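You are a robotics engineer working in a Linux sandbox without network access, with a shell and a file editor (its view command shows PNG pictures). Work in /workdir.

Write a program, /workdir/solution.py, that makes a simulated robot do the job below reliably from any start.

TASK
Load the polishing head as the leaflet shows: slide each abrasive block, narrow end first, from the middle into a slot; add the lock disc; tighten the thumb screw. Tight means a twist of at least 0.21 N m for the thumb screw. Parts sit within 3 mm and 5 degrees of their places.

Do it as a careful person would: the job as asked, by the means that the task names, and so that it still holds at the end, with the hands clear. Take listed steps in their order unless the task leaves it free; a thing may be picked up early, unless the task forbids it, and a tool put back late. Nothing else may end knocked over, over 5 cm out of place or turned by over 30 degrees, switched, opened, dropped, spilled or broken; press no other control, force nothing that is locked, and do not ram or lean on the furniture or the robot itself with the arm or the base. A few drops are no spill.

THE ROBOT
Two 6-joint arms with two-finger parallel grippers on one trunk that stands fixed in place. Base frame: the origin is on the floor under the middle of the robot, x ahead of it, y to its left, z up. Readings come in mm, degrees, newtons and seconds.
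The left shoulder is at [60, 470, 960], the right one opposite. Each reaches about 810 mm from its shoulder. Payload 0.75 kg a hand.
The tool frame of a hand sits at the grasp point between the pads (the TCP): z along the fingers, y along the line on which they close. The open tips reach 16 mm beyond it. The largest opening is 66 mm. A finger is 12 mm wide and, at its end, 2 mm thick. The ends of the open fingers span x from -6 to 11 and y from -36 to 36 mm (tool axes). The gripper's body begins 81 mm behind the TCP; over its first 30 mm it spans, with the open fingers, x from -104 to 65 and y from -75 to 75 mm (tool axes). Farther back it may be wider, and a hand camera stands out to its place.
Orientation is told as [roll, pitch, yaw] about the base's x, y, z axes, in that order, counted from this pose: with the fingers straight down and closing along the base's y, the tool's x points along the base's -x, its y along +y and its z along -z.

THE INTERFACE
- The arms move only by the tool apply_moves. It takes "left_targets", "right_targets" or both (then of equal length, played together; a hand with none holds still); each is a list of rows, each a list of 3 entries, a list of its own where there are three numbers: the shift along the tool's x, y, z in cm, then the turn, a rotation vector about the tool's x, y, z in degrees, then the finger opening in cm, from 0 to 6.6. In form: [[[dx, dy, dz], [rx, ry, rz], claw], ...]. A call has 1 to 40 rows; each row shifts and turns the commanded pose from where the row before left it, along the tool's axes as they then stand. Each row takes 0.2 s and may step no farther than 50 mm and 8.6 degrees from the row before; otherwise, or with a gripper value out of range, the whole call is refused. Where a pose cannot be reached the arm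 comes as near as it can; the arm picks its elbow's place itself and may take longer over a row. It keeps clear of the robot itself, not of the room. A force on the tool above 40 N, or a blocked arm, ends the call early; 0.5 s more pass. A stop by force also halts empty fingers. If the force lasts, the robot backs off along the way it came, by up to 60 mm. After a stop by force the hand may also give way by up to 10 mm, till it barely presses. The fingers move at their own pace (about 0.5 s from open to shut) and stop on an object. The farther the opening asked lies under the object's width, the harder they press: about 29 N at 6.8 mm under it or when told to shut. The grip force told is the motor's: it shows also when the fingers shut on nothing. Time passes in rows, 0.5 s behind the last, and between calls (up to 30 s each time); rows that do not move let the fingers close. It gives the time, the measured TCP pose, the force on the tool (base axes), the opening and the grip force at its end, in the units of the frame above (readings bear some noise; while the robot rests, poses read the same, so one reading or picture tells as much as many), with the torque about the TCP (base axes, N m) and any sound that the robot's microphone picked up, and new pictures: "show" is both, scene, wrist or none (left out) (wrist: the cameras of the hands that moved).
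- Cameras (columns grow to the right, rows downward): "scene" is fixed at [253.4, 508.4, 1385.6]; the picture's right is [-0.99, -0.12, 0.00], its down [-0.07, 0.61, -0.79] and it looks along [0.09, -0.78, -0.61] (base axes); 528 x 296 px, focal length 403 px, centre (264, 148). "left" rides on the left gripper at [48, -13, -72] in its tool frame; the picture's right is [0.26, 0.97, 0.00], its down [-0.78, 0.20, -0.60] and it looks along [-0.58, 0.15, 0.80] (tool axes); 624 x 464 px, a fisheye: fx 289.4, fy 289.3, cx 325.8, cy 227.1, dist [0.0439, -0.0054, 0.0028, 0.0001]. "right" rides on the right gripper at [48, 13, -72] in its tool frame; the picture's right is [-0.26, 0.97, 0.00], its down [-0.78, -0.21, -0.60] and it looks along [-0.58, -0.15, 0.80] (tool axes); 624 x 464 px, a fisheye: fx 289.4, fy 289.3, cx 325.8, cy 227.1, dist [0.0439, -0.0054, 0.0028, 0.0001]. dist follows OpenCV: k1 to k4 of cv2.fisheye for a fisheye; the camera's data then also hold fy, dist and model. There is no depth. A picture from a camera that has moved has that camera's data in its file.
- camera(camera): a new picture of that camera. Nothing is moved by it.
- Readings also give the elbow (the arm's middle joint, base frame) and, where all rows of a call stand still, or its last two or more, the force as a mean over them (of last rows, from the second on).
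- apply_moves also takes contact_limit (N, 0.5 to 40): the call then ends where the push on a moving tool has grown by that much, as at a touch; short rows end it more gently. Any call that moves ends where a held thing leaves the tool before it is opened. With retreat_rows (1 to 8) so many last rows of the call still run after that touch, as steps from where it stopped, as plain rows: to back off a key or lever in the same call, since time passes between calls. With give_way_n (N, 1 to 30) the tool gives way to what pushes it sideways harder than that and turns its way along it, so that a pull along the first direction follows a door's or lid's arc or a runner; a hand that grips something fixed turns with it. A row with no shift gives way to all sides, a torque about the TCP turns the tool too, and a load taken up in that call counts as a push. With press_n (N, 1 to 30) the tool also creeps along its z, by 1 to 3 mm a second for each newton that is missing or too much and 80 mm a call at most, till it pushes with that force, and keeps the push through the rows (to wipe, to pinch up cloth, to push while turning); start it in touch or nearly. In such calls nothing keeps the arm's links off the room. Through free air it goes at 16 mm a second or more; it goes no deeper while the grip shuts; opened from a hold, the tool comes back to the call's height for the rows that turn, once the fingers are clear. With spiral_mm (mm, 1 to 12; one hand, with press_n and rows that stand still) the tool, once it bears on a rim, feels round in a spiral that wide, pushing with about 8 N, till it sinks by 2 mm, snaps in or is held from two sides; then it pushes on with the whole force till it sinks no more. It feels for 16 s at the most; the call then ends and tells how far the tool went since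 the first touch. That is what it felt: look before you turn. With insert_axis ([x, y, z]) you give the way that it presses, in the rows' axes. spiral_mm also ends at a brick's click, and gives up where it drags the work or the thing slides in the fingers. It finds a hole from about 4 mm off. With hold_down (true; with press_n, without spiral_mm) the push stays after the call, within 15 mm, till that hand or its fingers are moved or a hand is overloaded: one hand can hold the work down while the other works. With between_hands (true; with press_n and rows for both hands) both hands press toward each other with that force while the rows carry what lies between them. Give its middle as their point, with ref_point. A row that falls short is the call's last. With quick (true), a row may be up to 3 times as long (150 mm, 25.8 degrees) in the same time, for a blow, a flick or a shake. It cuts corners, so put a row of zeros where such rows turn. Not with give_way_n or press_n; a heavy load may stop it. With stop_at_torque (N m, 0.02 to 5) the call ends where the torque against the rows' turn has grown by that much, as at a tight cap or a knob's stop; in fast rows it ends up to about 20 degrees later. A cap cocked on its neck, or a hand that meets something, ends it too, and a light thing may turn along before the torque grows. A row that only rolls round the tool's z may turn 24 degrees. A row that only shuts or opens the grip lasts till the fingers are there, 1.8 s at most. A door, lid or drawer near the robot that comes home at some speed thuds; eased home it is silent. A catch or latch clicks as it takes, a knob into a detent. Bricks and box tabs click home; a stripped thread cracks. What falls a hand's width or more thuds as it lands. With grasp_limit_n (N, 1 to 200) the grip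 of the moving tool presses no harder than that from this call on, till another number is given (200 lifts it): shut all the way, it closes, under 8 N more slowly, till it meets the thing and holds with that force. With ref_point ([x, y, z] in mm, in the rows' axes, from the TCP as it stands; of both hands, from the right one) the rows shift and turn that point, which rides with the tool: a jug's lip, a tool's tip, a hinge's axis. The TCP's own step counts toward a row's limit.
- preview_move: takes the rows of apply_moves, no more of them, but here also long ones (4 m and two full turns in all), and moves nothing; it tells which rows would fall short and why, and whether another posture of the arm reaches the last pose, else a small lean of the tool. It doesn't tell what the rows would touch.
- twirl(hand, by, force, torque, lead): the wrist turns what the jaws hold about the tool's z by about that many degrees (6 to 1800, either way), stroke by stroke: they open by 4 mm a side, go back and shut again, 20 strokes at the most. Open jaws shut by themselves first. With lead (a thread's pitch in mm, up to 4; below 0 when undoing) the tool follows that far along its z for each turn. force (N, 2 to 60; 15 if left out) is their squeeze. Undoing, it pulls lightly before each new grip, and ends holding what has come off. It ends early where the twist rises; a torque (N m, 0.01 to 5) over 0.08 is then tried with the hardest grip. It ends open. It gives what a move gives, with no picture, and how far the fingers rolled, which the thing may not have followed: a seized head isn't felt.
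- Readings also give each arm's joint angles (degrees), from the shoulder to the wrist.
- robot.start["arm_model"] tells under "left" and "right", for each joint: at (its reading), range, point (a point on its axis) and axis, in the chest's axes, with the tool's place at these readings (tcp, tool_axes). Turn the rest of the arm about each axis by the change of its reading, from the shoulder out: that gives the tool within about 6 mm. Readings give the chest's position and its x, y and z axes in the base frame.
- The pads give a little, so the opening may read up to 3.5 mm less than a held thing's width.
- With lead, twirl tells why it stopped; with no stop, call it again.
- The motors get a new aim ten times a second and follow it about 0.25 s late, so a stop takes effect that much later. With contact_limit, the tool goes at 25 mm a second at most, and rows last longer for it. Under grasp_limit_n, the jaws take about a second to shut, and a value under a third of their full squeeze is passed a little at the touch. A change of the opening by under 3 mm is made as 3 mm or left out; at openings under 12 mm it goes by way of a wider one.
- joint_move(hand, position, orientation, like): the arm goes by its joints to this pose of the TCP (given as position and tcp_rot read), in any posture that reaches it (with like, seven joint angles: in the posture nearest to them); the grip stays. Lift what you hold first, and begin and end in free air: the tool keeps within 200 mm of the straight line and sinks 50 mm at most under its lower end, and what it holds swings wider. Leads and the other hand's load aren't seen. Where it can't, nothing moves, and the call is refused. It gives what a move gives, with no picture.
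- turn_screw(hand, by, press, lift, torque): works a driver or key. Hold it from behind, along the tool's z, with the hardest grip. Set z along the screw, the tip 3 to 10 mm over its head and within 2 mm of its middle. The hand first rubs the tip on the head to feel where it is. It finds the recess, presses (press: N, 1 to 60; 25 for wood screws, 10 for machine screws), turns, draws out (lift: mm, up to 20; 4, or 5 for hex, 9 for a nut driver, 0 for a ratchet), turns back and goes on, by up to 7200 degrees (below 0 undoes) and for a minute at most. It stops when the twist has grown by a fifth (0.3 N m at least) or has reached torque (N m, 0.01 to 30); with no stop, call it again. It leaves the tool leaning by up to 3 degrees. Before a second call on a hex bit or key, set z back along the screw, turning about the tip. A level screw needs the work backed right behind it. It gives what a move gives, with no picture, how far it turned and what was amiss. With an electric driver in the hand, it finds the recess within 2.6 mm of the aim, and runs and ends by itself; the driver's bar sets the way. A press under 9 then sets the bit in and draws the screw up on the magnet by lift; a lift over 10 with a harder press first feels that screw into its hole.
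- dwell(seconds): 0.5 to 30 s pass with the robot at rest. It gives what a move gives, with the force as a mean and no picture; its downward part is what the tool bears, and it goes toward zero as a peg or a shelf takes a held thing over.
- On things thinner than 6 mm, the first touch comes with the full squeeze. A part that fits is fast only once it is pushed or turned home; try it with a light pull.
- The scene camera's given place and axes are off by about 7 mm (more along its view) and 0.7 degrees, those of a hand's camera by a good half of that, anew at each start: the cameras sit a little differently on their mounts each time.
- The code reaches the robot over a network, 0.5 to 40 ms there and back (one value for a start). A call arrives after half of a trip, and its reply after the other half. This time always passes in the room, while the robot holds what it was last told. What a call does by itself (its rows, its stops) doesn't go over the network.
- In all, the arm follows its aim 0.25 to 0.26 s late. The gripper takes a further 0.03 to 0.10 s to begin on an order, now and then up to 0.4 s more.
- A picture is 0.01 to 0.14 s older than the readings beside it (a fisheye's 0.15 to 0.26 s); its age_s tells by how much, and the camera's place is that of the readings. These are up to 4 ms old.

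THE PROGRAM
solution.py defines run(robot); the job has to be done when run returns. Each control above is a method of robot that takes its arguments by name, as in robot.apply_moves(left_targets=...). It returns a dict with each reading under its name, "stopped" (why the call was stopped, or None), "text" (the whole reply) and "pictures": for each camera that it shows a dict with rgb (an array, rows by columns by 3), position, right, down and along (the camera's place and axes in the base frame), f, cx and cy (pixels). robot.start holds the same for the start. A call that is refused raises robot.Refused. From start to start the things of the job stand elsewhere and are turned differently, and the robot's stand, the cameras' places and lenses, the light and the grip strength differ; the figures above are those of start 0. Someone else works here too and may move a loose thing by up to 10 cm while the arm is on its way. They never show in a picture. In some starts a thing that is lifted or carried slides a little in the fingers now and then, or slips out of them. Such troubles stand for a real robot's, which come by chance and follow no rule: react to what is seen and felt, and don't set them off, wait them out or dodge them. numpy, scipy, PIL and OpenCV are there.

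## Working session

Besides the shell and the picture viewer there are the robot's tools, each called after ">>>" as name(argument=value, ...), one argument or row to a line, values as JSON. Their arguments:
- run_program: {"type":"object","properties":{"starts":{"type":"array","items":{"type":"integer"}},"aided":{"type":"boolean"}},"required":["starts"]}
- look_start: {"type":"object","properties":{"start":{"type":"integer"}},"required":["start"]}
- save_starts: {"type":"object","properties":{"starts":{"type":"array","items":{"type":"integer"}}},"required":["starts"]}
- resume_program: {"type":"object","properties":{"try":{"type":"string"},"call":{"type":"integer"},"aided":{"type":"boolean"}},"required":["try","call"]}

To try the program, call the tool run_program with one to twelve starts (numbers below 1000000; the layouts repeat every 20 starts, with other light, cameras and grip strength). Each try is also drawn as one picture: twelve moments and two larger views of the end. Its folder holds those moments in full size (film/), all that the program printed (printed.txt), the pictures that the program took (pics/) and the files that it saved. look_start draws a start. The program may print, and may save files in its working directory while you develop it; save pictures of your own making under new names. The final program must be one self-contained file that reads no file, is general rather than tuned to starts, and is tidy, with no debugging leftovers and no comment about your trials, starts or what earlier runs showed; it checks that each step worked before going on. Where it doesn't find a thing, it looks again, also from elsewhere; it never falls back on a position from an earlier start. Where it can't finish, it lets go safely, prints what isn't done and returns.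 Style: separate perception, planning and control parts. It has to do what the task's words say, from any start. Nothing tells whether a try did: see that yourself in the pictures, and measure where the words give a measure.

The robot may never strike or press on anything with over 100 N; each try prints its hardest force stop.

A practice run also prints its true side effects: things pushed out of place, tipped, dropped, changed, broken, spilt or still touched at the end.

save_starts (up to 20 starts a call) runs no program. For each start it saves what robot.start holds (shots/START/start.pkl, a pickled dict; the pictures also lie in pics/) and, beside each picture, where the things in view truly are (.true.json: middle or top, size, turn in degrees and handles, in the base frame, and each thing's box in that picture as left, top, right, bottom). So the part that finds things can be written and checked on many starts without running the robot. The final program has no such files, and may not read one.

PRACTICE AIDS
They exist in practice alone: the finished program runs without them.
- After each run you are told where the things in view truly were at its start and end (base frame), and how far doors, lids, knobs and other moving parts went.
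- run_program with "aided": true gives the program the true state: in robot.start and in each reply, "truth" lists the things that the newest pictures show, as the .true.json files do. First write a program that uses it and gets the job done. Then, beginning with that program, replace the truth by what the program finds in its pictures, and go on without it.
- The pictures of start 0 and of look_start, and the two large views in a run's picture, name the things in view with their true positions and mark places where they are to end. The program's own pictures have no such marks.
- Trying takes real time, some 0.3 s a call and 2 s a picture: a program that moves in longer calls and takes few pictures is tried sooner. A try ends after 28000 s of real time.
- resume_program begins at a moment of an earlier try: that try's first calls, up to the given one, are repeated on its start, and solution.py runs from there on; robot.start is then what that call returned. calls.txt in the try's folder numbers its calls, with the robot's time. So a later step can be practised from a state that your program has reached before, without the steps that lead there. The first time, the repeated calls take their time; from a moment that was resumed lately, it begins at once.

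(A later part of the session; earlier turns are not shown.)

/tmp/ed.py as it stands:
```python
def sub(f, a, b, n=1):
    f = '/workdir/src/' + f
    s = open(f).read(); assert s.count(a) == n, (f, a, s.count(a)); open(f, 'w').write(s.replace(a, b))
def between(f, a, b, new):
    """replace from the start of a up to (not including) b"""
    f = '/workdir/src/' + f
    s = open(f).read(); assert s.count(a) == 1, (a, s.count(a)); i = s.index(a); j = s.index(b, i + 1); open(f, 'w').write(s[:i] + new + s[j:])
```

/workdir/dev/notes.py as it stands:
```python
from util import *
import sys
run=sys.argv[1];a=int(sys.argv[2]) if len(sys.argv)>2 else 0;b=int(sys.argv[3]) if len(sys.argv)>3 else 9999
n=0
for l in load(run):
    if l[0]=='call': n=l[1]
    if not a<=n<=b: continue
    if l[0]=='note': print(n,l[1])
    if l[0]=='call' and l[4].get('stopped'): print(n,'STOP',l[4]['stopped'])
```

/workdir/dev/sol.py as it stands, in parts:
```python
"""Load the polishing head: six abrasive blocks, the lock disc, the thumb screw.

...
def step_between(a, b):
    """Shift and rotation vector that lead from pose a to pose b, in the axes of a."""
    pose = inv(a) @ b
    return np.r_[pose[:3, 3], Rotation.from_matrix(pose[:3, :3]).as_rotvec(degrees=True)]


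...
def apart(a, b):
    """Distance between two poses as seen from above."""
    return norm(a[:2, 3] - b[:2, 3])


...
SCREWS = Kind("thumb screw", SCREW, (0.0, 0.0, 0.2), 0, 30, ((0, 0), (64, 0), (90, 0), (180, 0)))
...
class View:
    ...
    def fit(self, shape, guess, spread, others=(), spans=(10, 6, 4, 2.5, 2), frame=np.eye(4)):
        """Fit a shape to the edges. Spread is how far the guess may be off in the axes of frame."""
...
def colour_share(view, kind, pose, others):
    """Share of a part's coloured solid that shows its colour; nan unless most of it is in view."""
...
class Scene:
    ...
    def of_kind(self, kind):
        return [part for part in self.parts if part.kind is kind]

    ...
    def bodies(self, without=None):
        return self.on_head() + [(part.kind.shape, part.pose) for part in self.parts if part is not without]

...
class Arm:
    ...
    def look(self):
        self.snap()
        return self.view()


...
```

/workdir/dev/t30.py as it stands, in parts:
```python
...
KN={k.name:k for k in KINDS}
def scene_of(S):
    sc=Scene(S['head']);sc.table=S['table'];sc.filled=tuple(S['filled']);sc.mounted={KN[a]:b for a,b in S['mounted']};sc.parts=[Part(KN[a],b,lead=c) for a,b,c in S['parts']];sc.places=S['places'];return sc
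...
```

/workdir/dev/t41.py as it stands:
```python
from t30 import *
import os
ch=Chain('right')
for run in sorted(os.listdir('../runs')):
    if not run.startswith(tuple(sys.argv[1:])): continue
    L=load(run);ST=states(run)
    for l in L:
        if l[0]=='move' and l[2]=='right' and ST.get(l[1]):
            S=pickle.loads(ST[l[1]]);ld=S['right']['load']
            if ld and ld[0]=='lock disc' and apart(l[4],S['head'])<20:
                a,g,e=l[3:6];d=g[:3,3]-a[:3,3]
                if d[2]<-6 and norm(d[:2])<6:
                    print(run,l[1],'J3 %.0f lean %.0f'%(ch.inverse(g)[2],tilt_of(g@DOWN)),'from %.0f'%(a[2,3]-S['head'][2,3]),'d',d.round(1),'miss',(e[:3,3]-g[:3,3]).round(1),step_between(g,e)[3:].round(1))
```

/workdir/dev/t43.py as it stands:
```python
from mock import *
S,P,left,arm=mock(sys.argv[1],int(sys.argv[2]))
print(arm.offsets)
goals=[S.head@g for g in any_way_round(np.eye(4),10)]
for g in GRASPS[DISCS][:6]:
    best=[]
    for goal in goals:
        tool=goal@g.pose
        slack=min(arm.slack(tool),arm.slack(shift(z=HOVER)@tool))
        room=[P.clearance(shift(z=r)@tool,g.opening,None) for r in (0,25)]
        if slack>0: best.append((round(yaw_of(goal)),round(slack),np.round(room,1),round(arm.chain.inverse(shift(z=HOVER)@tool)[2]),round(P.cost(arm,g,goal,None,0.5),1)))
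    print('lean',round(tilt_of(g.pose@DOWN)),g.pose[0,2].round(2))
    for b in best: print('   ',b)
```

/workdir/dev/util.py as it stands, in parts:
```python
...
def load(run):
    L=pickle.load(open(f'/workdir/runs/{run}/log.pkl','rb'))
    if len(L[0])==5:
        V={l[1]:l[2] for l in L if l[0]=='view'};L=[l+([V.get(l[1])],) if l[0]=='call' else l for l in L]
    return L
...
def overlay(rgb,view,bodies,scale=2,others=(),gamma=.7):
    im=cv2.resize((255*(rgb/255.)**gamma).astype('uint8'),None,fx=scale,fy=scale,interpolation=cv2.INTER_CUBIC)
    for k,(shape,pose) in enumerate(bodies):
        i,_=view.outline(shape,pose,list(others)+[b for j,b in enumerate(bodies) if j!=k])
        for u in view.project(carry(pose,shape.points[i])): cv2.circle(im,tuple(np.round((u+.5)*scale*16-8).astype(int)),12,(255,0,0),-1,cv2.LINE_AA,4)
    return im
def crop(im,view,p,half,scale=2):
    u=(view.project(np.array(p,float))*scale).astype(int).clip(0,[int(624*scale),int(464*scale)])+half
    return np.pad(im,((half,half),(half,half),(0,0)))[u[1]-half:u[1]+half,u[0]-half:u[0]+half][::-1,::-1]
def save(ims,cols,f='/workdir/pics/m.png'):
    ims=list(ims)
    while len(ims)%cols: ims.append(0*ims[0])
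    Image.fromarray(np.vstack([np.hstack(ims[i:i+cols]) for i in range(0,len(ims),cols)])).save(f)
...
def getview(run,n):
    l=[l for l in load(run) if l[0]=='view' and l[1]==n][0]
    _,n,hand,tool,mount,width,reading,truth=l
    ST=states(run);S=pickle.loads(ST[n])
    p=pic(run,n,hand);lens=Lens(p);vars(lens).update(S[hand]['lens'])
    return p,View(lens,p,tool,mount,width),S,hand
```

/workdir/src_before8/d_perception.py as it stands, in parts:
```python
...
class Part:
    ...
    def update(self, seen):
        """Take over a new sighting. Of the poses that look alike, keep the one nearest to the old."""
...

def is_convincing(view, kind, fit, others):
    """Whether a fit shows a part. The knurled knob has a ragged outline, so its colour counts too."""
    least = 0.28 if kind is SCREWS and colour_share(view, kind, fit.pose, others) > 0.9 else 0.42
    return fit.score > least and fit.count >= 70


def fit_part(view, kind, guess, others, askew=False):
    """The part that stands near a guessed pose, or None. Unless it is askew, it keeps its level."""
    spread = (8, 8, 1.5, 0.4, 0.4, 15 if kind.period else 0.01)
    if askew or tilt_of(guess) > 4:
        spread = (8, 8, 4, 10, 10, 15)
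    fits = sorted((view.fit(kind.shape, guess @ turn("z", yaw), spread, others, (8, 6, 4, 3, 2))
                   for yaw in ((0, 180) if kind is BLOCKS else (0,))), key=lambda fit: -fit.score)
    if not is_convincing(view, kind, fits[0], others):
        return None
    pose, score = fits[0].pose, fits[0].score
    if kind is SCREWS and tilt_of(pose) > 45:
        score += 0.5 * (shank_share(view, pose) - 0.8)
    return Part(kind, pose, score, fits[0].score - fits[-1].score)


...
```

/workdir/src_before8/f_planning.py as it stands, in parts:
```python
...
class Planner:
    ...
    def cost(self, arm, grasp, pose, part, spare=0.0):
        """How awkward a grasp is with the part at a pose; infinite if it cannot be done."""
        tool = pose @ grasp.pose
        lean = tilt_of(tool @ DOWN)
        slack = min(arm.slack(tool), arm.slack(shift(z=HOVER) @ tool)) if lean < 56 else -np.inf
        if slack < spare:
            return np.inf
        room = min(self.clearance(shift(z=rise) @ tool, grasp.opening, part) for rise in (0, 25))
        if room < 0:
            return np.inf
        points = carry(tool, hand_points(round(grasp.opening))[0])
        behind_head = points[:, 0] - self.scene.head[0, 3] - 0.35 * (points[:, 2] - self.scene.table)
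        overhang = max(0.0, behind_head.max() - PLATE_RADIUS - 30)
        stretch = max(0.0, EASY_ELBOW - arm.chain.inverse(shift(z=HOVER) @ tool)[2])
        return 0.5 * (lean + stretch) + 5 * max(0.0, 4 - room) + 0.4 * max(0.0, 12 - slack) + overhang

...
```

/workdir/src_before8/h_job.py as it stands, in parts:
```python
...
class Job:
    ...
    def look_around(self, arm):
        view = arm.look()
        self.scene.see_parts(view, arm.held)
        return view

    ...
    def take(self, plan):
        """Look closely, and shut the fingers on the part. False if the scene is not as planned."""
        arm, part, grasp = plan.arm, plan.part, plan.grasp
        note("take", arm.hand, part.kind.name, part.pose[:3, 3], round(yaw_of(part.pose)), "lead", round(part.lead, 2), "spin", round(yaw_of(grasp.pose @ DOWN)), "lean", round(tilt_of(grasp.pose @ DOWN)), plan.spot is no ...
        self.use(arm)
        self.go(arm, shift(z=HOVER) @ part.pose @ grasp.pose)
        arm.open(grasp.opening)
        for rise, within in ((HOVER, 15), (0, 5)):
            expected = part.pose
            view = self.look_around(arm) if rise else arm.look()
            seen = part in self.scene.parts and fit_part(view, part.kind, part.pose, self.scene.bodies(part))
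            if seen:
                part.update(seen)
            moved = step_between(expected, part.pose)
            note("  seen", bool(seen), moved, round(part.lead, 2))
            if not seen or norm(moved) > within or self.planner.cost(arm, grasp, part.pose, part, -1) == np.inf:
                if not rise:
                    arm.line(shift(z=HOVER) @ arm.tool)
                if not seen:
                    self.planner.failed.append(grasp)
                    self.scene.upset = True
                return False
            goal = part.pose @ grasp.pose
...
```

```bash
cd /tmp; cat > e10.py <<'E'
from ed import *
sub('f_planning.py', '''        return 0.5 * (lean + stretch) + 5 * max(0.0, 4 - room) + 0.4 * max(0.0, 12 - slack) + overhang''',
'''        return 0.5 * lean + 0.1 * stretch ** 2 + 5 * max(0.0, 4 - room) + 0.4 * max(0.0, 12 - slack) + overhang''')
E
python e10.py; cd /workdir/dev; export OMP_NUM_THREADS=1; for s in 22 23 24 25 26 27 35 36 49 50 53 54; do echo == $s; python notes.py 043_start$s | grep -E "take|seen False|!!" | awk '{$1=$1};1' | sed -E 's/\[[^]]*\]/@/; s/lead [0-9.]+ //' | cut -c1-100 | tr '\n' ';' | sed 's/abrasive block/B/g; s/take //g; s/False//g'; echo; done; python t41.py 043
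```

```text
== 22
52 right B @ -73 spin 0 lean 0 ;84 right B @ -97 spin 0 lean 0 ;120 right B @ -9 spin 180 lean 8 ;152 right B @ -143 spin 180 lean 0 ;185 left B @ -108 spin 0 lean 0 [346.82 -5.61];207 right B @ -78 spin 0 lean 0 ;242 left B @ -89 spin 180 lean 0 [346.82 -5.61];262 right B @ -88 spin 180 lean 0 ;299 right lock disc @ 0 spin -150 lean 8 ;341 right thumb screw @ 3 spin 60 lean 32 ;
== 23
54 right B @ -86 spin 0 lean 0 ;85 right B @ -175 spin 0 lean 0 ;118 right B @ -17 spin 180 lean 8 ;154 right B @ -107 spin 180 lean 0 ;187 right B @ -20 spin 0 lean 0 ;219 right B @ -95 spin 180 lean 8 ;254 right lock disc @ 0 spin -90 lean 0 ;284 right thumb screw @ 25 spin 40 lean 20 ;
== 24
54 right B @ -17 spin 0 lean 0 ;88 right B @ 14 spin 0 lean 0 ;125 right B @ 137 spin 180 lean 16 ;162 right B @ -96 spin 180 lean 8 ;199 right B @ 47 spin -90 lean 8 ;234 right B @ -68 spin 0 lean 24 ;271 right lock disc @ 0 spin -150 lean 8 ;285 !! the right arm was stopped: stopped in row 8 (right hand): the held thing left the tool; the c;289 right lock disc @ 0 spin -150 lean 8 ;329 left thumb screw @ 7 spin 180 lean 32 ;
== 25
54 right B @ 159 spin 0 lean 0 ;97 right B @ 4 spin 180 lean 16 ;137 right B @ -53 spin 180 lean 16 ;169 right B @ -82 spin 0 lean 16 ;205 right B @ 30 spin 0 lean 24 ;243 left B @ -68 spin 0 lean 0 [345.7 -4.32];269 right B @ -68 spin 180 lean 0 ;308 left lock disc @ 0 spin 150 lean 0 [357.7 -4.32];333 right lock disc @ 0 spin -90 lean 8 ;381 left screw holder @ 16 spin 180 lean 0 [357.7 7.68];403 right thumb screw @ 16 spin 80 lean 20 ;645 left screw holder @ 16 spin 180 lean 0 ;
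== 26
54 right B @ 165 spin 180 lean 0 ;87 right B @ 156 spin 0 lean 0 ;120 right B @ -96 spin 180 lean 8 ;152 right B @ 59 spin 180 lean 0 ;187 right B @ -104 spin 90 lean 0 ;222 right B @ -108 spin 90 lean 8 ;254 right lock disc @ 0 spin -150 lean 0 ;300 right thumb screw @ 22 spin 40 lean 20 ;
== 27
52 right B @ -145 spin 180 lean 0 ;85 right B @ 50 spin 180 lean 0 ;118 right B @ -87 spin 180 lean 8 ;149 right B @ -68 spin 180 lean 8 ;186 right B @ 47 spin 0 lean 0 ;217 left B @ -97 spin 180 lean 0 [371.83 -7.3 ];239 right B @ -97 spin 180 lean 0 ;273 left lock disc @ 0 spin -60 lean 16 [383.83 -7.3 ];294 right lock disc @ 0 spin -150 lean 0 ;341 right thumb screw @ 0 spin 60 lean 32 ;
== 35
54 right B @ 8 spin 0 lean 0 ;89 right B @ -14 spin 180 lean 0 ;131 right B @ -15 spin 180 lean 8 ;163 right B @ 116 spin 180 lean 8 ;197 right B @ 2 spin 0 lean 0 ;235 left B @ -48 spin 0 lean 0 [354.76 1.19];256 right B @ -48 spin 180 lean 0 ;290 right lock disc @ 0 spin -150 lean 8 ;333 right thumb screw @ -2 spin 60 lean 36 ;
== 36
52 right B @ 2 spin 0 lean 0 ;95 right B @ -78 spin 180 lean 0 ;100 seen  @ 0.84;100 right B @ 140 spin 0 lean 0 ;132 right B @ -64 spin 180 lean 8 ;163 right B @ -81 spin 180 lean 8 ;197 right B @ 39 spin 0 lean 8 ;229 left B @ -67 spin 0 lean 0 [334.58 -8.18];248 right B @ -68 spin 180 lean 0 ;283 left lock disc @ 0 spin -60 lean 16 [346.58 -8.18];311 right lock disc @ 0 spin 30 lean 0 ;349 right thumb screw @ 14 spin 40 lean 40 ;
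== 49
54 right B @ 9 spin 0 lean 0 ;59 seen  @ 0.47;59 right B @ -98 spin 180 lean 0 ;92 right B @ 11 spin 0 lean 0 ;124 right B @ -13 spin 180 lean 8 ;156 right B @ -7 spin 180 lean 0 ;191 right B @ -32 spin 0 lean 0 ;226 right B @ -73 spin 180 lean 16 ;236 seen  @ 0.52;237 right B @ -73 spin 180 lean 24 ;270 right lock disc @ 0 spin -150 lean 8 ;305 right thumb screw @ 79 spin -20 lean 32 ;
== 50
54 right B @ -96 spin 0 lean 16 ;89 right B @ -90 spin 0 lean 24 ;126 right B @ -98 spin -90 lean 16 ;164 right B @ 158 spin 0 lean 16 ;198 right B @ 129 spin 90 lean 8 [382.9 -83.38];225 right B @ 99 spin 0 lean 16 ;261 left B @ -107 spin 180 lean 0 [394.9 12.09];281 right B @ -107 spin 180 lean 8 ;318 left lock disc @ 0 spin 150 lean 8 [394.9 0.09];342 right lock disc @ 0 spin -150 lean 8 ;368 !! the right arm was stopped: stopped in row 4 (right hand): the force on the tool passed its li;371 !! the part lies in the fingers so that its place is out of reach;384 right lock disc @ -30 spin -150 lean 8 ;398 !! the right arm was stopped: stopped in row 9 (right hand): the force on the tool passed its li;401 !! the part lies in the fingers so that its place is out of reach;415 right lock disc @ -30 spin -150 lean 8 ;464 !! the right arm was stopped: stopped in row 4 (right hand): the force on the tool passed its li;467 !! the part lies in the fingers so that its place is out of reach;480 right lock disc @ -30 spin -150 lean 8 ;550 left screw holder @ 74 spin 0 lean 0 [394.9 12.09];559 seen  @ 0.0;560 left screw holder @ 74 spin 180 lean 0 [394.9 12.09];581 right thumb screw @ 74 spin -60 lean 20 ;863 left screw holder @ 74 spin 0 lean 0 ;
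== 53
54 right B @ -165 spin 0 lean 0 ;60 seen  @ 0.51;60 right B @ -90 spin 180 lean 0 ;93 right B @ 13 spin 0 lean 0 ;127 right B @ 24 spin 180 lean 8 ;162 right B @ 28 spin 90 lean 0 ;199 right B @ -167 spin 0 lean 0 ;233 left B @ -71 spin 0 lean 0 [338.76 -7.19];258 right B @ -71 spin 180 lean 0 ;294 right lock disc @ 0 spin -150 lean 8 ;358 left screw holder @ 10 spin 180 lean 0 [350.76 4.81];367 seen  @ 0.0;368 left screw holder @ 10 spin 0 lean 0 [350.76 4.81];387 right thumb screw @ 10 spin 0 lean 20 ;548 left screw holder @ 10 spin 180 lean 0 ;
== 54
52 right B @ -103 spin 0 lean 0 ;85 right B @ -114 spin 180 lean 8 ;127 right B @ -101 spin 180 lean 8 ;160 right B @ -125 spin 180 lean 0 ;191 right B @ 124 spin 0 lean 24 ;231 left B @ -78 spin 0 lean 0 [356.89 5.46];258 right B @ -78 spin 180 lean 0 ;294 left lock disc @ 0 spin 150 lean 8 [356.89 5.46];317 right lock disc @ 0 spin -90 lean 8 ;358 left screw holder @ 24 spin 0 lean 0 [356.89 5.46];379 right thumb screw @ 24 spin 100 lean 20 ;555 left screw holder @ 24 spin 0 lean 0 ;
043_start22 313 J3 55 lean 8 from 76 d [ 1.1  0.5 -6.6] miss [1.  1.3 4. ] [ 0.6 -0.3 -0.1]
043_start22 315 J3 54 lean 7 from 74 d [ -0.1  -1.  -22.8] miss [0.2 1.3 1.7] [0.3 0.1 0. ]
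043_start22 320 J3 55 lean 7 from 52 d [ -0.1  -0.4 -10.5] miss [0.3 0.2 2.3] [ 0.4  0.1 -0.1]
043_start22 325 J3 56 lean 7 from 40 d [  0.    0.4 -21.3] miss [ 0.6  0.7 -0.6] [ 0.2 -0.2  0. ]
043_start22 328 J3 56 lean 8 from 19 d [-0.7  0.2 -9.5] miss [ 1.5 -0.4  0.4] [ 0.1 -0.1  0.2]
043_start23 268 J3 80 lean 0 from 77 d [-0.9 -0.1 -8.2] miss [ 1.5 -0.   4.5] [-0.6  0.   0.3]
043_start23 270 J3 81 lean 0 from 73 d [ -1.1  -0.7 -23.1] miss [ 0.2 -0.1  1.2] [-0.2  0.4 -0.2]
043_start23 272 J3 81 lean 0 from 51 d [ -0.2   0.2 -11.2] miss [-0.1  0.3  1.3] [-0.   0.1 -0.2]
043_start23 274 J3 82 lean 0 from 41 d [ -0.1  -0.2 -23.1] miss [0.3 0.1 0.4] [0.  0.1 0.2]
043_start23 276 J3 82 lean 0 from 18 d [-0.1  0.3 -9.2] miss [0.8 0.9 1.1] [-0.2  0.1 -0.1]
043_start24 300 J3 76 lean 8 from 92 d [ -3.3   1.5 -22.8] miss [-0.1 -1.   3.2] [-0.1  0.1  0. ]
043_start24 302 J3 76 lean 7 from 73 d [ -0.1   2.3 -22.4] miss [0.4 0.1 2. ] [-0.1  0.3  0.2]
043_start24 308 J3 76 lean 7 from 51 d [ -0.3  -0.9 -10.8] miss [-0.3  1.3  1.2] [-0.2  0.1 -0.1]
043_start24 311 J3 77 lean 7 from 39 d [ -0.   -0.3 -20.6] miss [1.7 0.5 1.6] [-0.1  0.  -0. ]
043_start24 316 J3 78 lean 7 from 18 d [-0.4 -0.5 -9.1] miss [-0.8 -0.   0.8] [-0.2  0.1 -0.3]
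043_start25 353 J3 50 lean 7 from 67 d [  1.1   0.9 -16.5] miss [0.9 0.6 2.2] [-0.1  0.4  0.1]
043_start25 356 J3 50 lean 7 from 51 d [  0.2  -0.6 -10.2] miss [2.  0.7 2.3] [-0.4  0.5  0.2]
043_start25 359 J3 52 lean 7 from 40 d [ -0.5  -0.4 -20.9] miss [ 0.9  0.1 -0.5] [-0.1  0.1 -0.4]
043_start25 368 J3 53 lean 8 from 19 d [ -0.1   0.1 -10.1] miss [0.8 1.5 0.5] [0.1 0.2 0. ]
043_start26 269 J3 86 lean 0 from 76 d [-1.3 -1.6 -8.4] miss [1.4 0.8 3. ] [-0.3 -0.1  0.1]
043_start26 271 J3 87 lean 0 from 71 d [ -1.7  -0.9 -21.3] miss [0.8 0.7 2.8] [-0.2  0.2  0.2]
043_start26 281 J3 87 lean 0 from 50 d [ -0.2  -0.3 -10.7] miss [-0.4 -0.   0.3] [0.1 0.1 0.1]
043_start26 283 J3 88 lean 0 from 40 d [  0.3   0.1 -22.3] miss [-1.  -0.3 -1.4] [ 0.4 -0.1 -0. ]
043_start26 287 J3 88 lean 0 from 17 d [-0.   0.2 -8.4] miss [ 0.8 -0.6  1.1] [-0.1  0.3  0.1]
043_start27 318 J3 55 lean 1 from 72 d [  0.5  -0.2 -20.8] miss [-0.1 -0.2  0.7] [0.  0.3 0.5]
043_start27 320 J3 55 lean 1 from 52 d [  0.1  -0.1 -10.9] miss [2.4 1.8 4.2] [-0.7  0.1  0.1]
043_start27 324 J3 55 lean 1 from 40 d [  0.2   0.2 -21.3] miss [-1.5 -0.5 -0.8] [0.  0.  0.1]
043_start27 328 J3 57 lean 1 from 19 d [-0.5  0.4 -9.7] miss [-0.5  0.2  2. ] [ 0.3 -0.  -0.2]
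043_start35 304 J3 67 lean 8 from 77 d [-2.5 -2.  -8.2] miss [ 0.8 -0.3  2.4] [ 0.   0.4 -0.1]
043_start35 306 J3 66 lean 7 from 71 d [  1.2   1.3 -19.1] miss [-0.1 -0.5  4.4] [ 0.2  0.5 -0.1]
043_start35 309 J3 66 lean 7 from 53 d [ -0.4  -0.3 -11.4] miss [-0.   1.6  1.9] [ 0.3  0.  -0.2]
043_start35 312 J3 68 lean 7 from 42 d [  0.5   0.5 -22.1] miss [0.8 1.1 1.9] [-0.   0.1  0.2]
043_start35 320 J3 68 lean 7 from 20 d [-0.  -0.4 -9.9] miss [-0.4  0.6  0.6] [ 0.1 -0.1  0. ]
043_start36 326 J3 58 lean 1 from 76 d [-0.6 -0.8 -8. ] miss [ 0.5 -0.8  2.6] [-0.2  0.1 -0. ]
043_start36 328 J3 56 lean 1 from 71 d [  0.6   2.1 -20.4] miss [-0.7 -1.2  0.7] [-0.1 -0.2  0.1]
043_start36 332 J3 57 lean 1 from 51 d [ -0.3  -0.4 -10.1] miss [ 0.5  0.2 -0. ] [ 0.1  0.1 -0.2]
043_start36 334 J3 58 lean 1 from 41 d [ -0.5  -0.3 -21.7] miss [0.1 0.2 0.2] [0.  0.1 0.1]
043_start36 336 J3 60 lean 0 from 20 d [ -0.5  -0.5 -10.2] miss [-0.5  0.9  1.6] [ 0.1 -0.1 -0.1]
043_start49 285 J3 56 lean 8 from 77 d [-0.2 -0.5 -8.8] miss [ 1.3 -0.8  1.8] [ 0.5 -0.  -0.1]
043_start49 287 J3 57 lean 8 from 70 d [ -0.2   0.7 -19.6] miss [0.7 1.9 3.7] [ 0.4 -0.5 -0.2]
043_start49 290 J3 58 lean 8 from 51 d [  0.3   0.3 -10.8] miss [-0.7  0.6 -0.1] [-0.1 -0.1  0.1]
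043_start49 292 J3 58 lean 8 from 40 d [  0.4  -0.3 -22. ] miss [-0.4  0.3  0.9] [-0.3 -0.2 -0. ]
043_start49 298 J3 58 lean 8 from 17 d [-0.2 -0.1 -8.6] miss [1.  0.6 2.3] [ 0.1 -0.3 -0.1]
043_start50 362 J3 30 lean 8 from 86 d [ -0.3  -2.3 -16.4] miss [-0.8 -1.8 -7.4] [ 0.3 -0.5  0.1]
043_start50 364 J3 25 lean 6 from 63 d [  2.8   3.3 -11.7] miss [ 1.5 -0.4 11.2] [-0.1  0.8  0.3]
043_start50 365 J3 26 lean 7 from 62 d [ -1.5   0.2 -11.2] miss [ 0.5 -0.1  3.4] [-0.2  0.2 -0.1]
043_start50 367 J3 25 lean 6 from 67 d [ -3.8  -3.  -15.2] miss [ -2.6  -2.4 -11.5] [ 0.1 -0.7  0.2]
043_start50 398 J3 26 lean 7 from 67 d [  3.    3.5 -17.1] miss [ 4.1  2.4 35.1] [-1.   1.8 -0.2]
043_start50 433 J3 28 lean 7 from 77 d [-1.5 -2.8 -8.3] miss [-2.  -0.4 -4.6] [ 0.2 -0.4 -0. ]
043_start50 435 J3 27 lean 7 from 63 d [  4.5   1.9 -12.7] miss [-1.5 -1.   4.4] [ 0.1 -0.1  0.3]
043_start50 439 J3 28 lean 7 from 62 d [ -2.7  -0.8 -11.9] miss [2.6 1.4 4. ] [-0.4  0.8  0. ]
043_start50 442 J3 27 lean 7 from 58 d [-2.5 -1.6 -7.3] miss [ 0.1 -0.3 -0.9] [-0.1  0.   0. ]
043_start50 446 J3 26 lean 7 from 58 d [-3.2 -1.5 -7.9] miss [-2.9 -2.1 -6.4] [ 0.4 -0.9 -0. ]
043_start50 456 J3 27 lean 7 from 52 d [  0.6   0.3 -11.2] miss [0.6 0.  4.8] [-0.1  0.2  0.1]
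043_start50 461 J3 26 lean 7 from 53 d [ -3.   -1.6 -12.1] miss [2.9 1.5 9.7] [-0.5  0.9 -0.2]
043_start50 462 J3 27 lean 7 from 50 d [-3.  -1.6 -9.7] miss [2.  0.7 0.3] [-0.3  0.6  0.1]
043_start50 494 J3 28 lean 7 from 113 d [ -2.2  -5.4 -44. ] miss [  2.3  -1.5 -11.2] [ 0.4 -0.5  0.4]
043_start50 496 J3 25 lean 7 from 58 d [ 2.4  5.2 -6.6] miss [-2.4 -0.1 -1.8] [ 0.2 -0.5  0. ]
043_start50 514 J3 48 lean 14 from 50 d [-0.9 -0.2 -9.2] miss [ 4.1  2.3 12.7] [-0.6  0.9 -0.1]
043_start50 515 J3 48 lean 13 from 54 d [ -4.2  -2.3 -12.7] miss [ 3.6  3.1 12.1] [-0.4  1.2 -0.1]
043_start50 516 J3 48 lean 13 from 53 d [ -3.6  -3.1 -12.1] miss [0.9 0.3 4.9] [-0.  -0.  -0.1]
043_start50 523 J3 50 lean 14 from 40 d [  0.4  -0.3 -20.6] miss [2.5 0.6 9.9] [-0.5  0.8  0. ]
043_start50 524 J3 50 lean 14 from 29 d [-2.7 -0.8 -9.7] miss [1.3 1.  5.6] [-0.3  0.7 -0.4]
043_start50 537 J3 51 lean 14 from 19 d [-0.6  0.1 -9.3] miss [1.5 0.9 4.7] [-0.2  0.3 -0. ]
043_start53 309 J3 53 lean 8 from 76 d [-2.1  0.6 -7.1] miss [-0.1  2.9  2. ] [ 0.3 -0.1 -0.2]
043_start53 311 J3 54 lean 7 from 71 d [  1.4  -3.8 -17.2] miss [1.  1.5 6.8] [ 1.   0.2 -0.2]
043_start53 312 J3 54 lean 7 from 61 d [-1.1 -1.4 -6.9] miss [-0.3  0.2  2.9] [ 0.1 -0.1  0.1]
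043_start53 316 J3 53 lean 7 from 54 d [  0.1   0.1 -10.3] miss [-0.6 -0.1  1.7] [ 0.2 -0.1 -0. ]
043_start53 321 J3 54 lean 7 from 44 d [ -0.7  -0.7 -22.3] miss [-0.2 -0.8 -0.8] [-0.3  0.3 -0. ]
043_start53 332 J3 54 lean 8 from 23 d [ 0.3 -0.7 -9.7] miss [ 1.  -1.5  1.5] [ 0.  -0.   0.1]
043_start54 337 J3 56 lean 8 from 76 d [-0.9  1.3 -6.7] miss [-2.1  1.  -1.6] [ 0.2 -0.6 -0.1]
043_start54 339 J3 55 lean 6 from 68 d [  2.6  -1.2 -17.1] miss [1.  1.2 0.1] [0.1 0.3 0.3]
043_start54 342 J3 55 lean 6 from 51 d [ -0.5  -0.1 -10.1] miss [0.5 1.2 1.2] [ 0.1  0.2 -0.1]
043_start54 345 J3 57 lean 6 from 41 d [ -0.8  -0.7 -22.6] miss [1.1 0.8 3.7] [-0.   0.2  0.1]
043_start54 351 J3 58 lean 7 from 19 d [-0.2 -0.3 -9.2] miss [ 0.3 -0.3  1.4] [-0.1 -0.1  0.3]
```

```bash
cd /workdir/dev; export OMP_NUM_THREADS=1; python notes.py 043_start49 50 100 | grep -E "take|seen"; python notes.py 043_start49 220 250 | grep -E "take|seen"; python notes.py 043_start36 90 170 | grep -E "take|seen";python notes.py 043_start53 50 205 | grep -E "take"; python notes.py 043_start53 355 380; cat t37.py; python t37.py 043_start49:236 043_start53:367 043_start50:559
```

```text
54 take right abrasive block [ 303.76 -275.07  717.81] 9 lead 0.47 spin 0 lean 0 False
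59   seen False [-0.  0. -0.  0.  0.  0.] 0.47
59 take right abrasive block [289.94 -86.23 717.4 ] -98 lead 0.74 spin 180 lean 0 False
64   seen True [-1.04  1.31  1.27  0.43 -0.45  0.14] 0.86
66   seen True [-0.19 -0.15  0.49  0.1   0.04  0.03] 0.84
92 take right abrasive block [ 393.95 -291.3   718.88] 11 lead 0.14 spin 0 lean 0 False
97   seen True [-1.12 -0.14  0.61  0.01 -0.01  0.22] 0.22
99   seen True [ 0.07 -0.32 -0.12  0.    0.23 -0.16] 0.32
226 take right abrasive block [290.84  97.57 718.39] -73 lead 0.38 spin 180 lean 16 False
231   seen True [1.07 1.14 0.1  0.12 0.38 0.31] 0.52
236   seen False [-0. -0.  0. -0. -0.  0.] 0.52
237 take right abrasive block [292.23  96.87 718.5 ] -73 lead 0.52 spin 180 lean 24 False
242   seen True [ 0.2   0.22 -0.    0.6  -0.03  0.01] 0.4
246   seen True [-0.47  0.17 -0.08 -0.68  0.22  0.1 ] 0.47
95 take right abrasive block [378.56 -54.61 717.28] -78 lead 0.84 spin 180 lean 0 False
100   seen False [-0.  0. -0.  0.  0.  0.] 0.84
100 take right abrasive block [ 425.11 -319.55  716.74] 140 lead 0.91 spin 0 lean 0 False
105   seen True [ 0.4   1.13  3.15 -0.08 -0.09 -0.23] 1.11
107   seen True [ 0.19  0.03 -0.28 -0.09 -0.11  0.02] 1.17
132 take right abrasive block [ 380.94 -146.44  717.23] -64 lead 0.39 spin 180 lean 8 False
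137   seen True [-1.01  0.13  1.86  0.06 -0.13 -0.  ] 0.48
139   seen True [ 0.09  0.18  0.6   0.24  0.13 -0.02] 0.51
163 take right abrasive block [337.33 -21.65 719.3 ] -81 lead 0.12 spin 180 lean 8 False
169   seen True [ 0.44  0.95 -0.07  0.15 -0.1  -0.28] 0.27
54 take right abrasive block [ 330.35 -201.4   716.74] -165 lead 0.51 spin 0 lean 0 False
60 take right abrasive block [ 360.6  -128.04  718.77] -90 lead 0.85 spin 180 lean 0 False
93 take right abrasive block [ 478.03 -327.79  716.97] 13 lead 0.96 spin 0 lean 0 False
127 take right abrasive block [335.98  17.11 719.22] 24 lead 0.49 spin 180 lean 8 False
162 take right abrasive block [ 369.86 -295.53  718.97] 28 lead 0.41 spin 90 lean 0 False
199 take right abrasive block [ 373.35 -245.29  718.37] -167 lead 0.24 spin 0 lean 0 False
358   disc [-0.77 -0.17  0.69  0.03  0.37 -0.02]
358 take left screw holder [480.75 132.86 718.58] 10 lead 0.0 spin 180 lean 0 [350.76   4.81]
365   seen True [ 0.51 -0.42  0.63  0.01 -0.07  0.32] 0.0
367   seen False [-0. -0.  0.  0. -0. -0.] 0.0
368 take left screw holder [481.33 132.53 719.21] 10 lead 0.0 spin 0 lean 0 [350.76   4.81]
373   seen True [-3.3   0.29 -0.24  0.1   0.16 -0.02] 0.0
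376   seen True [ 0.11  0.41  0.12  0.16 -0.11  0.  ] 0.0
378   shut 49.0 [ 0.13  0.81  0.76 -0.34  0.13 -0.14]
from t30 import *
ims=[]
for a in sys.argv[1:]:
    run,n=a.split(':');n=int(n)
    p,v,S,hand=getview(run,n)
    sc=scene_of(S)
    B=sc.bodies()
    im=overlay(p['rgb'],v,B,scale=2,gamma=.6)
    c=[q.pose[:3,3] for q in sc.of_kind(SCREWS)] or [v.tool[:3,3]+[0,0,-40]]
    ims.append(crop(im,v,c[0],200,2))
save(ims,3)
```

```bash
cd /workdir/dev; export OMP_NUM_THREADS=1; cat > t44.py <<'E'
from t30 import *
ims=[]
for a in sys.argv[1:]:
    run,n=a.split(':');n=int(n)
    p,v,S,hand=getview(run,n)
    sc=scene_of(S)
    part=min([q for q in sc.parts if q.kind is not SCREWS],key=lambda q:apart(q.pose,v.tool))
    f=v.fit(part.kind.shape,part.pose,(8,8,1.5,.4,.4,15),sc.bodies(part),(8,6,4,3,2))
    print(a,part.kind.name,f.score,f.count,step_between(part.pose,f.pose))
    im=overlay(p['rgb'],v,[(part.kind.shape,part.pose)],scale=2,gamma=.6,others=sc.bodies(part))
    ims.append(crop(im,v,part.pose[:3,3]+[0,0,20],280,2))
save(ims,3)
E
python t44.py 043_start49:236 043_start53:367 043_start50:559
```

```text
043_start49:236 abrasive block 0.41078790964367456 221 [-0.09 -0.23  0.13 -0.17  0.12  0.23]
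043_start53:367 screw holder 0.3123030964999762 229 [ 0.74  0.04 -0.34 -0.01 -0.21 -0.04]
043_start50:559 screw holder 0.3869011234153336 225 [ 0.38  0.14 -0.17  0.09  0.    0.07]
```

View /workdir/pics/m.png

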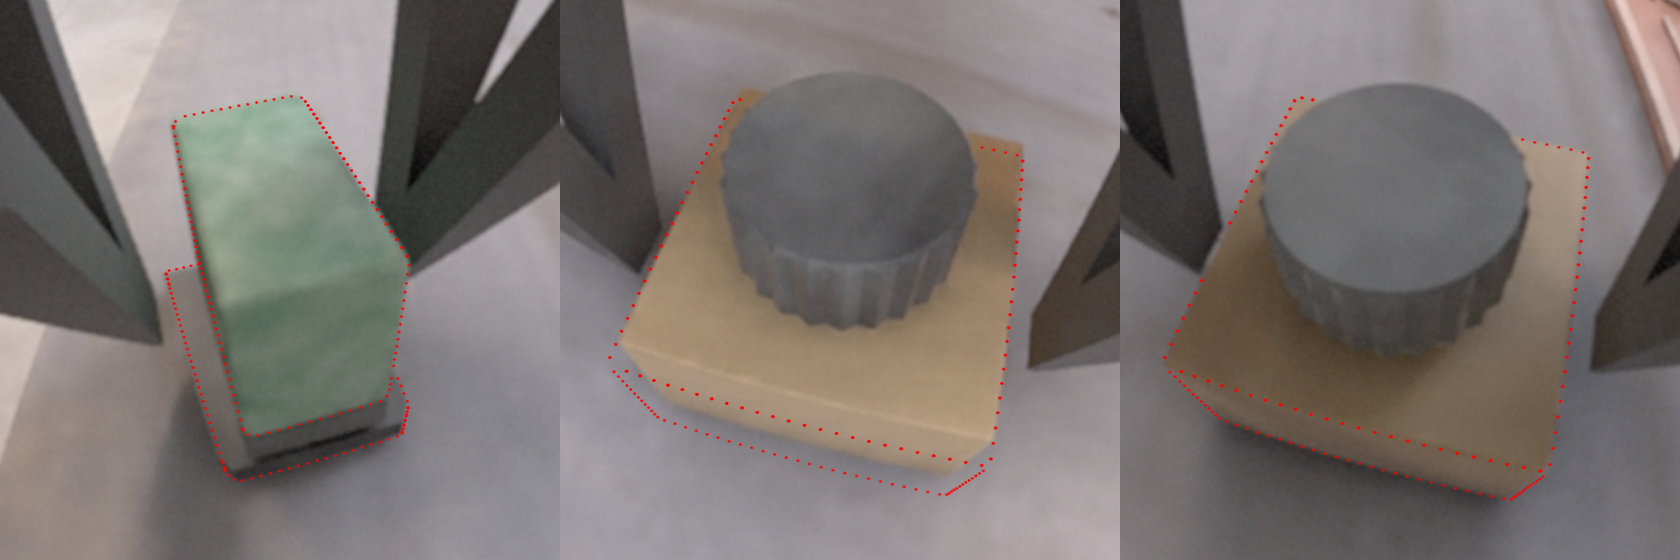

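```bash
cd /workdir/dev; export OMP_NUM_THREADS=1; cat > t45.py <<'E'
from t30 import *
for run in sorted(os.listdir('../runs')):
    if not run.startswith(tuple(sys.argv[1:])): continue
    L=load(run);n=0;out=[]
    for l in L:
        if l[0]=='call': n=l[1]
        if l[0]=='note' and l[1].startswith('take'): name=[k for k in KN if k in l[1]][0];c=0
        if l[0]=='note' and l[1].startswith('  seen'):
            c+=1
            try: p,v,S,hand=getview(run,n)
            except IndexError: p,v,S,hand=getview(run,n-1)
            sc=scene_of(S)
            if not sc.of_kind(KN[name]): continue
            part=min(sc.of_kind(KN[name]),key=lambda q:apart(q.pose,v.tool))
            if apart(part.pose,v.tool)>20: continue
            f=v.fit(part.kind.shape,part.pose,(8,8,1.5,.4,.4,15 if part.kind.period else .01),sc.bodies(part),(8,6,4,3,2))
            out.append((name[:5],c,f.score,colour_share(v,part.kind,f.pose,sc.bodies(part))))
    print(run,' '.join('%s%d:%.2f/%.2f'%o for o in out if o[2]<0.52 or not o[3]>0.9))
E
python t45.py 042 043
```

```text
042_start18 
042_start19 abras2:0.50/1.00 abras2:0.51/1.00
042_start20 
042_start21 abras2:0.51/1.00 abras2:0.49/1.00 thumb1:0.50/1.00
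042_start28 abras2:0.50/1.00
042_start29 
042_start30 abras2:0.50/1.00 screw1:0.60/nan screw2:0.44/nan thumb1:0.50/1.00
042_start31 
042_start32 abras2:0.49/1.00 thumb1:0.49/1.00
042_start33 screw1:0.71/0.83 screw2:0.65/nan
042_start34 screw1:0.63/nan screw2:0.46/nan screw2:0.62/0.75
042_start37 abras2:0.48/1.00
043_start22 abras2:0.51/1.00
043_start23 abras2:0.50/1.00
043_start24 thumb1:0.51/1.00
043_start25 screw2:0.61/0.83
043_start26 abras2:0.47/1.00
043_start27 abras2:0.50/1.00
043_start35 abras2:0.52/1.00 abras2:0.51/1.00
043_start36 abras2:0.51/1.00 abras2:0.45/1.00 abras2:0.49/1.00
043_start49 abras2:0.44/1.00 abras2:0.51/1.00 abras2:0.43/1.00 abras2:0.49/1.00 abras2:0.41/1.00 abras2:0.46/1.00
043_start50 abras2:0.47/1.00 screw2:0.39/nan
043_start53 abras2:0.47/1.00 abras2:0.48/1.00 screw1:0.46/nan screw2:0.31/nan screw1:0.70/nan screw2:0.60/nan
043_start54 abras2:0.50/1.00 abras2:0.48/1.00 screw1:0.68/nan screw2:0.58/nan screw2:0.70/0.75
```

```bash
cd /tmp; cat > e11.py <<'E'
from ed import *
sub('d_perception.py', '''def is_convincing(view, kind, fit, others):
    """Whether a fit shows a part. The knurled knob has a ragged outline, so its colour counts too."""
    least = 0.28 if kind is SCREWS and colour_share(view, kind, fit.pose, others) > 0.9 else 0.42
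    return fit.score > least and fit.count >= 70


def fit_part(view, kind, guess, others, askew=False):''', '''def is_convincing(view, kind, fit, others, expected=False):
    """Whether a fit shows a part. Fainter edges do for one that is expected, or a ragged knob of the right colour."""
    expected |= kind is SCREWS and colour_share(view, kind, fit.pose, others) > 0.9
    return fit.score > (0.28 if expected else 0.42) and fit.count >= 70


def fit_part(view, kind, guess, others, askew=False, expected=False):''')
sub('d_perception.py', '''    if not is_convincing(view, kind, fits[0], others):
        return None''', '''    if not is_convincing(view, kind, fits[0], others, expected):
        return None''')
sub('h_job.py', '''            expected = part.pose
            view = self.look_around(arm) if rise else arm.look()
            seen = part in self.scene.parts and fit_part(view, part.kind, part.pose, self.scene.bodies(part))
            if seen:
                part.update(seen)
            moved = step_between(expected, part.pose)
''', '''            before = part.pose
            view = self.look_around(arm) if rise else arm.look()
            seen = part in self.scene.parts and fit_part(view, part.kind, part.pose, self.scene.bodies(part),
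                                                         expected=not rise)
            if seen:
                part.update(seen)
            moved = step_between(before, part.pose)
''')
E
python e11.py; cd /workdir; dev/build.sh dev/dbg.py; cd dev; export OMP_NUM_THREADS=1; python t43.py 043_start50 358 | grep -v inf
```

```text
[-1.98 -0.05  0.19  1.79  3.45 -0.26]
lean 32 0.53
lean 24 0.41
    (-11, 11, array([0.7, 7.1]), 52, np.float64(28.8))
    (-1, 13, array([0.7, 7.2]), 57, np.float64(28.3))
    (9, 15, array([0.7, 7.1]), 61, np.float64(28.3))
    (49, 17, array([0.7, 7. ]), 64, np.float64(28.4))
    (59, 15, array([0.7, 7.1]), 61, np.float64(28.4))
    (69, 13, array([0.7, 7.2]), 57, np.float64(28.5))
lean 16 0.28
    (-21, 3, array([0.4, 7.7]), 33, np.float64(50.6))
    (-11, 6, array([1.8, 7.3]), 40, np.float64(27.5))
    (-1, 9, array([2.7, 7.5]), 45, np.float64(16.7))
    (9, 10, array([1.8, 7.3]), 48, np.float64(19.7))
    (19, 11, array([0.4, 7.7]), 50, np.float64(26.2))
    (29, 12, array([0.5, 8.6]), 51, np.float64(25.7))
    (39, 12, array([0.4, 7.6]), 51, np.float64(26.0))
    (49, 11, array([1.8, 7.2]), 50, np.float64(19.4))
    (59, 10, array([2.7, 7.4]), 48, np.float64(15.1))
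    (69, 9, array([1.8, 7.4]), 45, np.float64(21.4))
    (79, 6, array([0.4, 7.8]), 40, np.float64(34.1))
    (89, 3, array([0.5, 8.6]), 34, np.float64(49.5))
lean 8 0.14
    (29, 1, array([0.3, 8.7]), 29, np.float64(64.5))
    (39, 1, array([0.2, 7.8]), 29, np.float64(64.6))
lean 0 0.0
lean 8 -0.14
    (179, 2, array([4. , 7.9]), 29, np.float64(42.6))
    (-171, 4, array([0.9, 7.6]), 33, np.float64(46.1))
    (-131, 5, array([0.9, 7.5]), 35, np.float64(39.9))
    (-121, 4, array([4. , 7.8]), 33, np.float64(30.5))
    (-111, 2, array([0.9, 7.7]), 30, np.float64(57.3))
```

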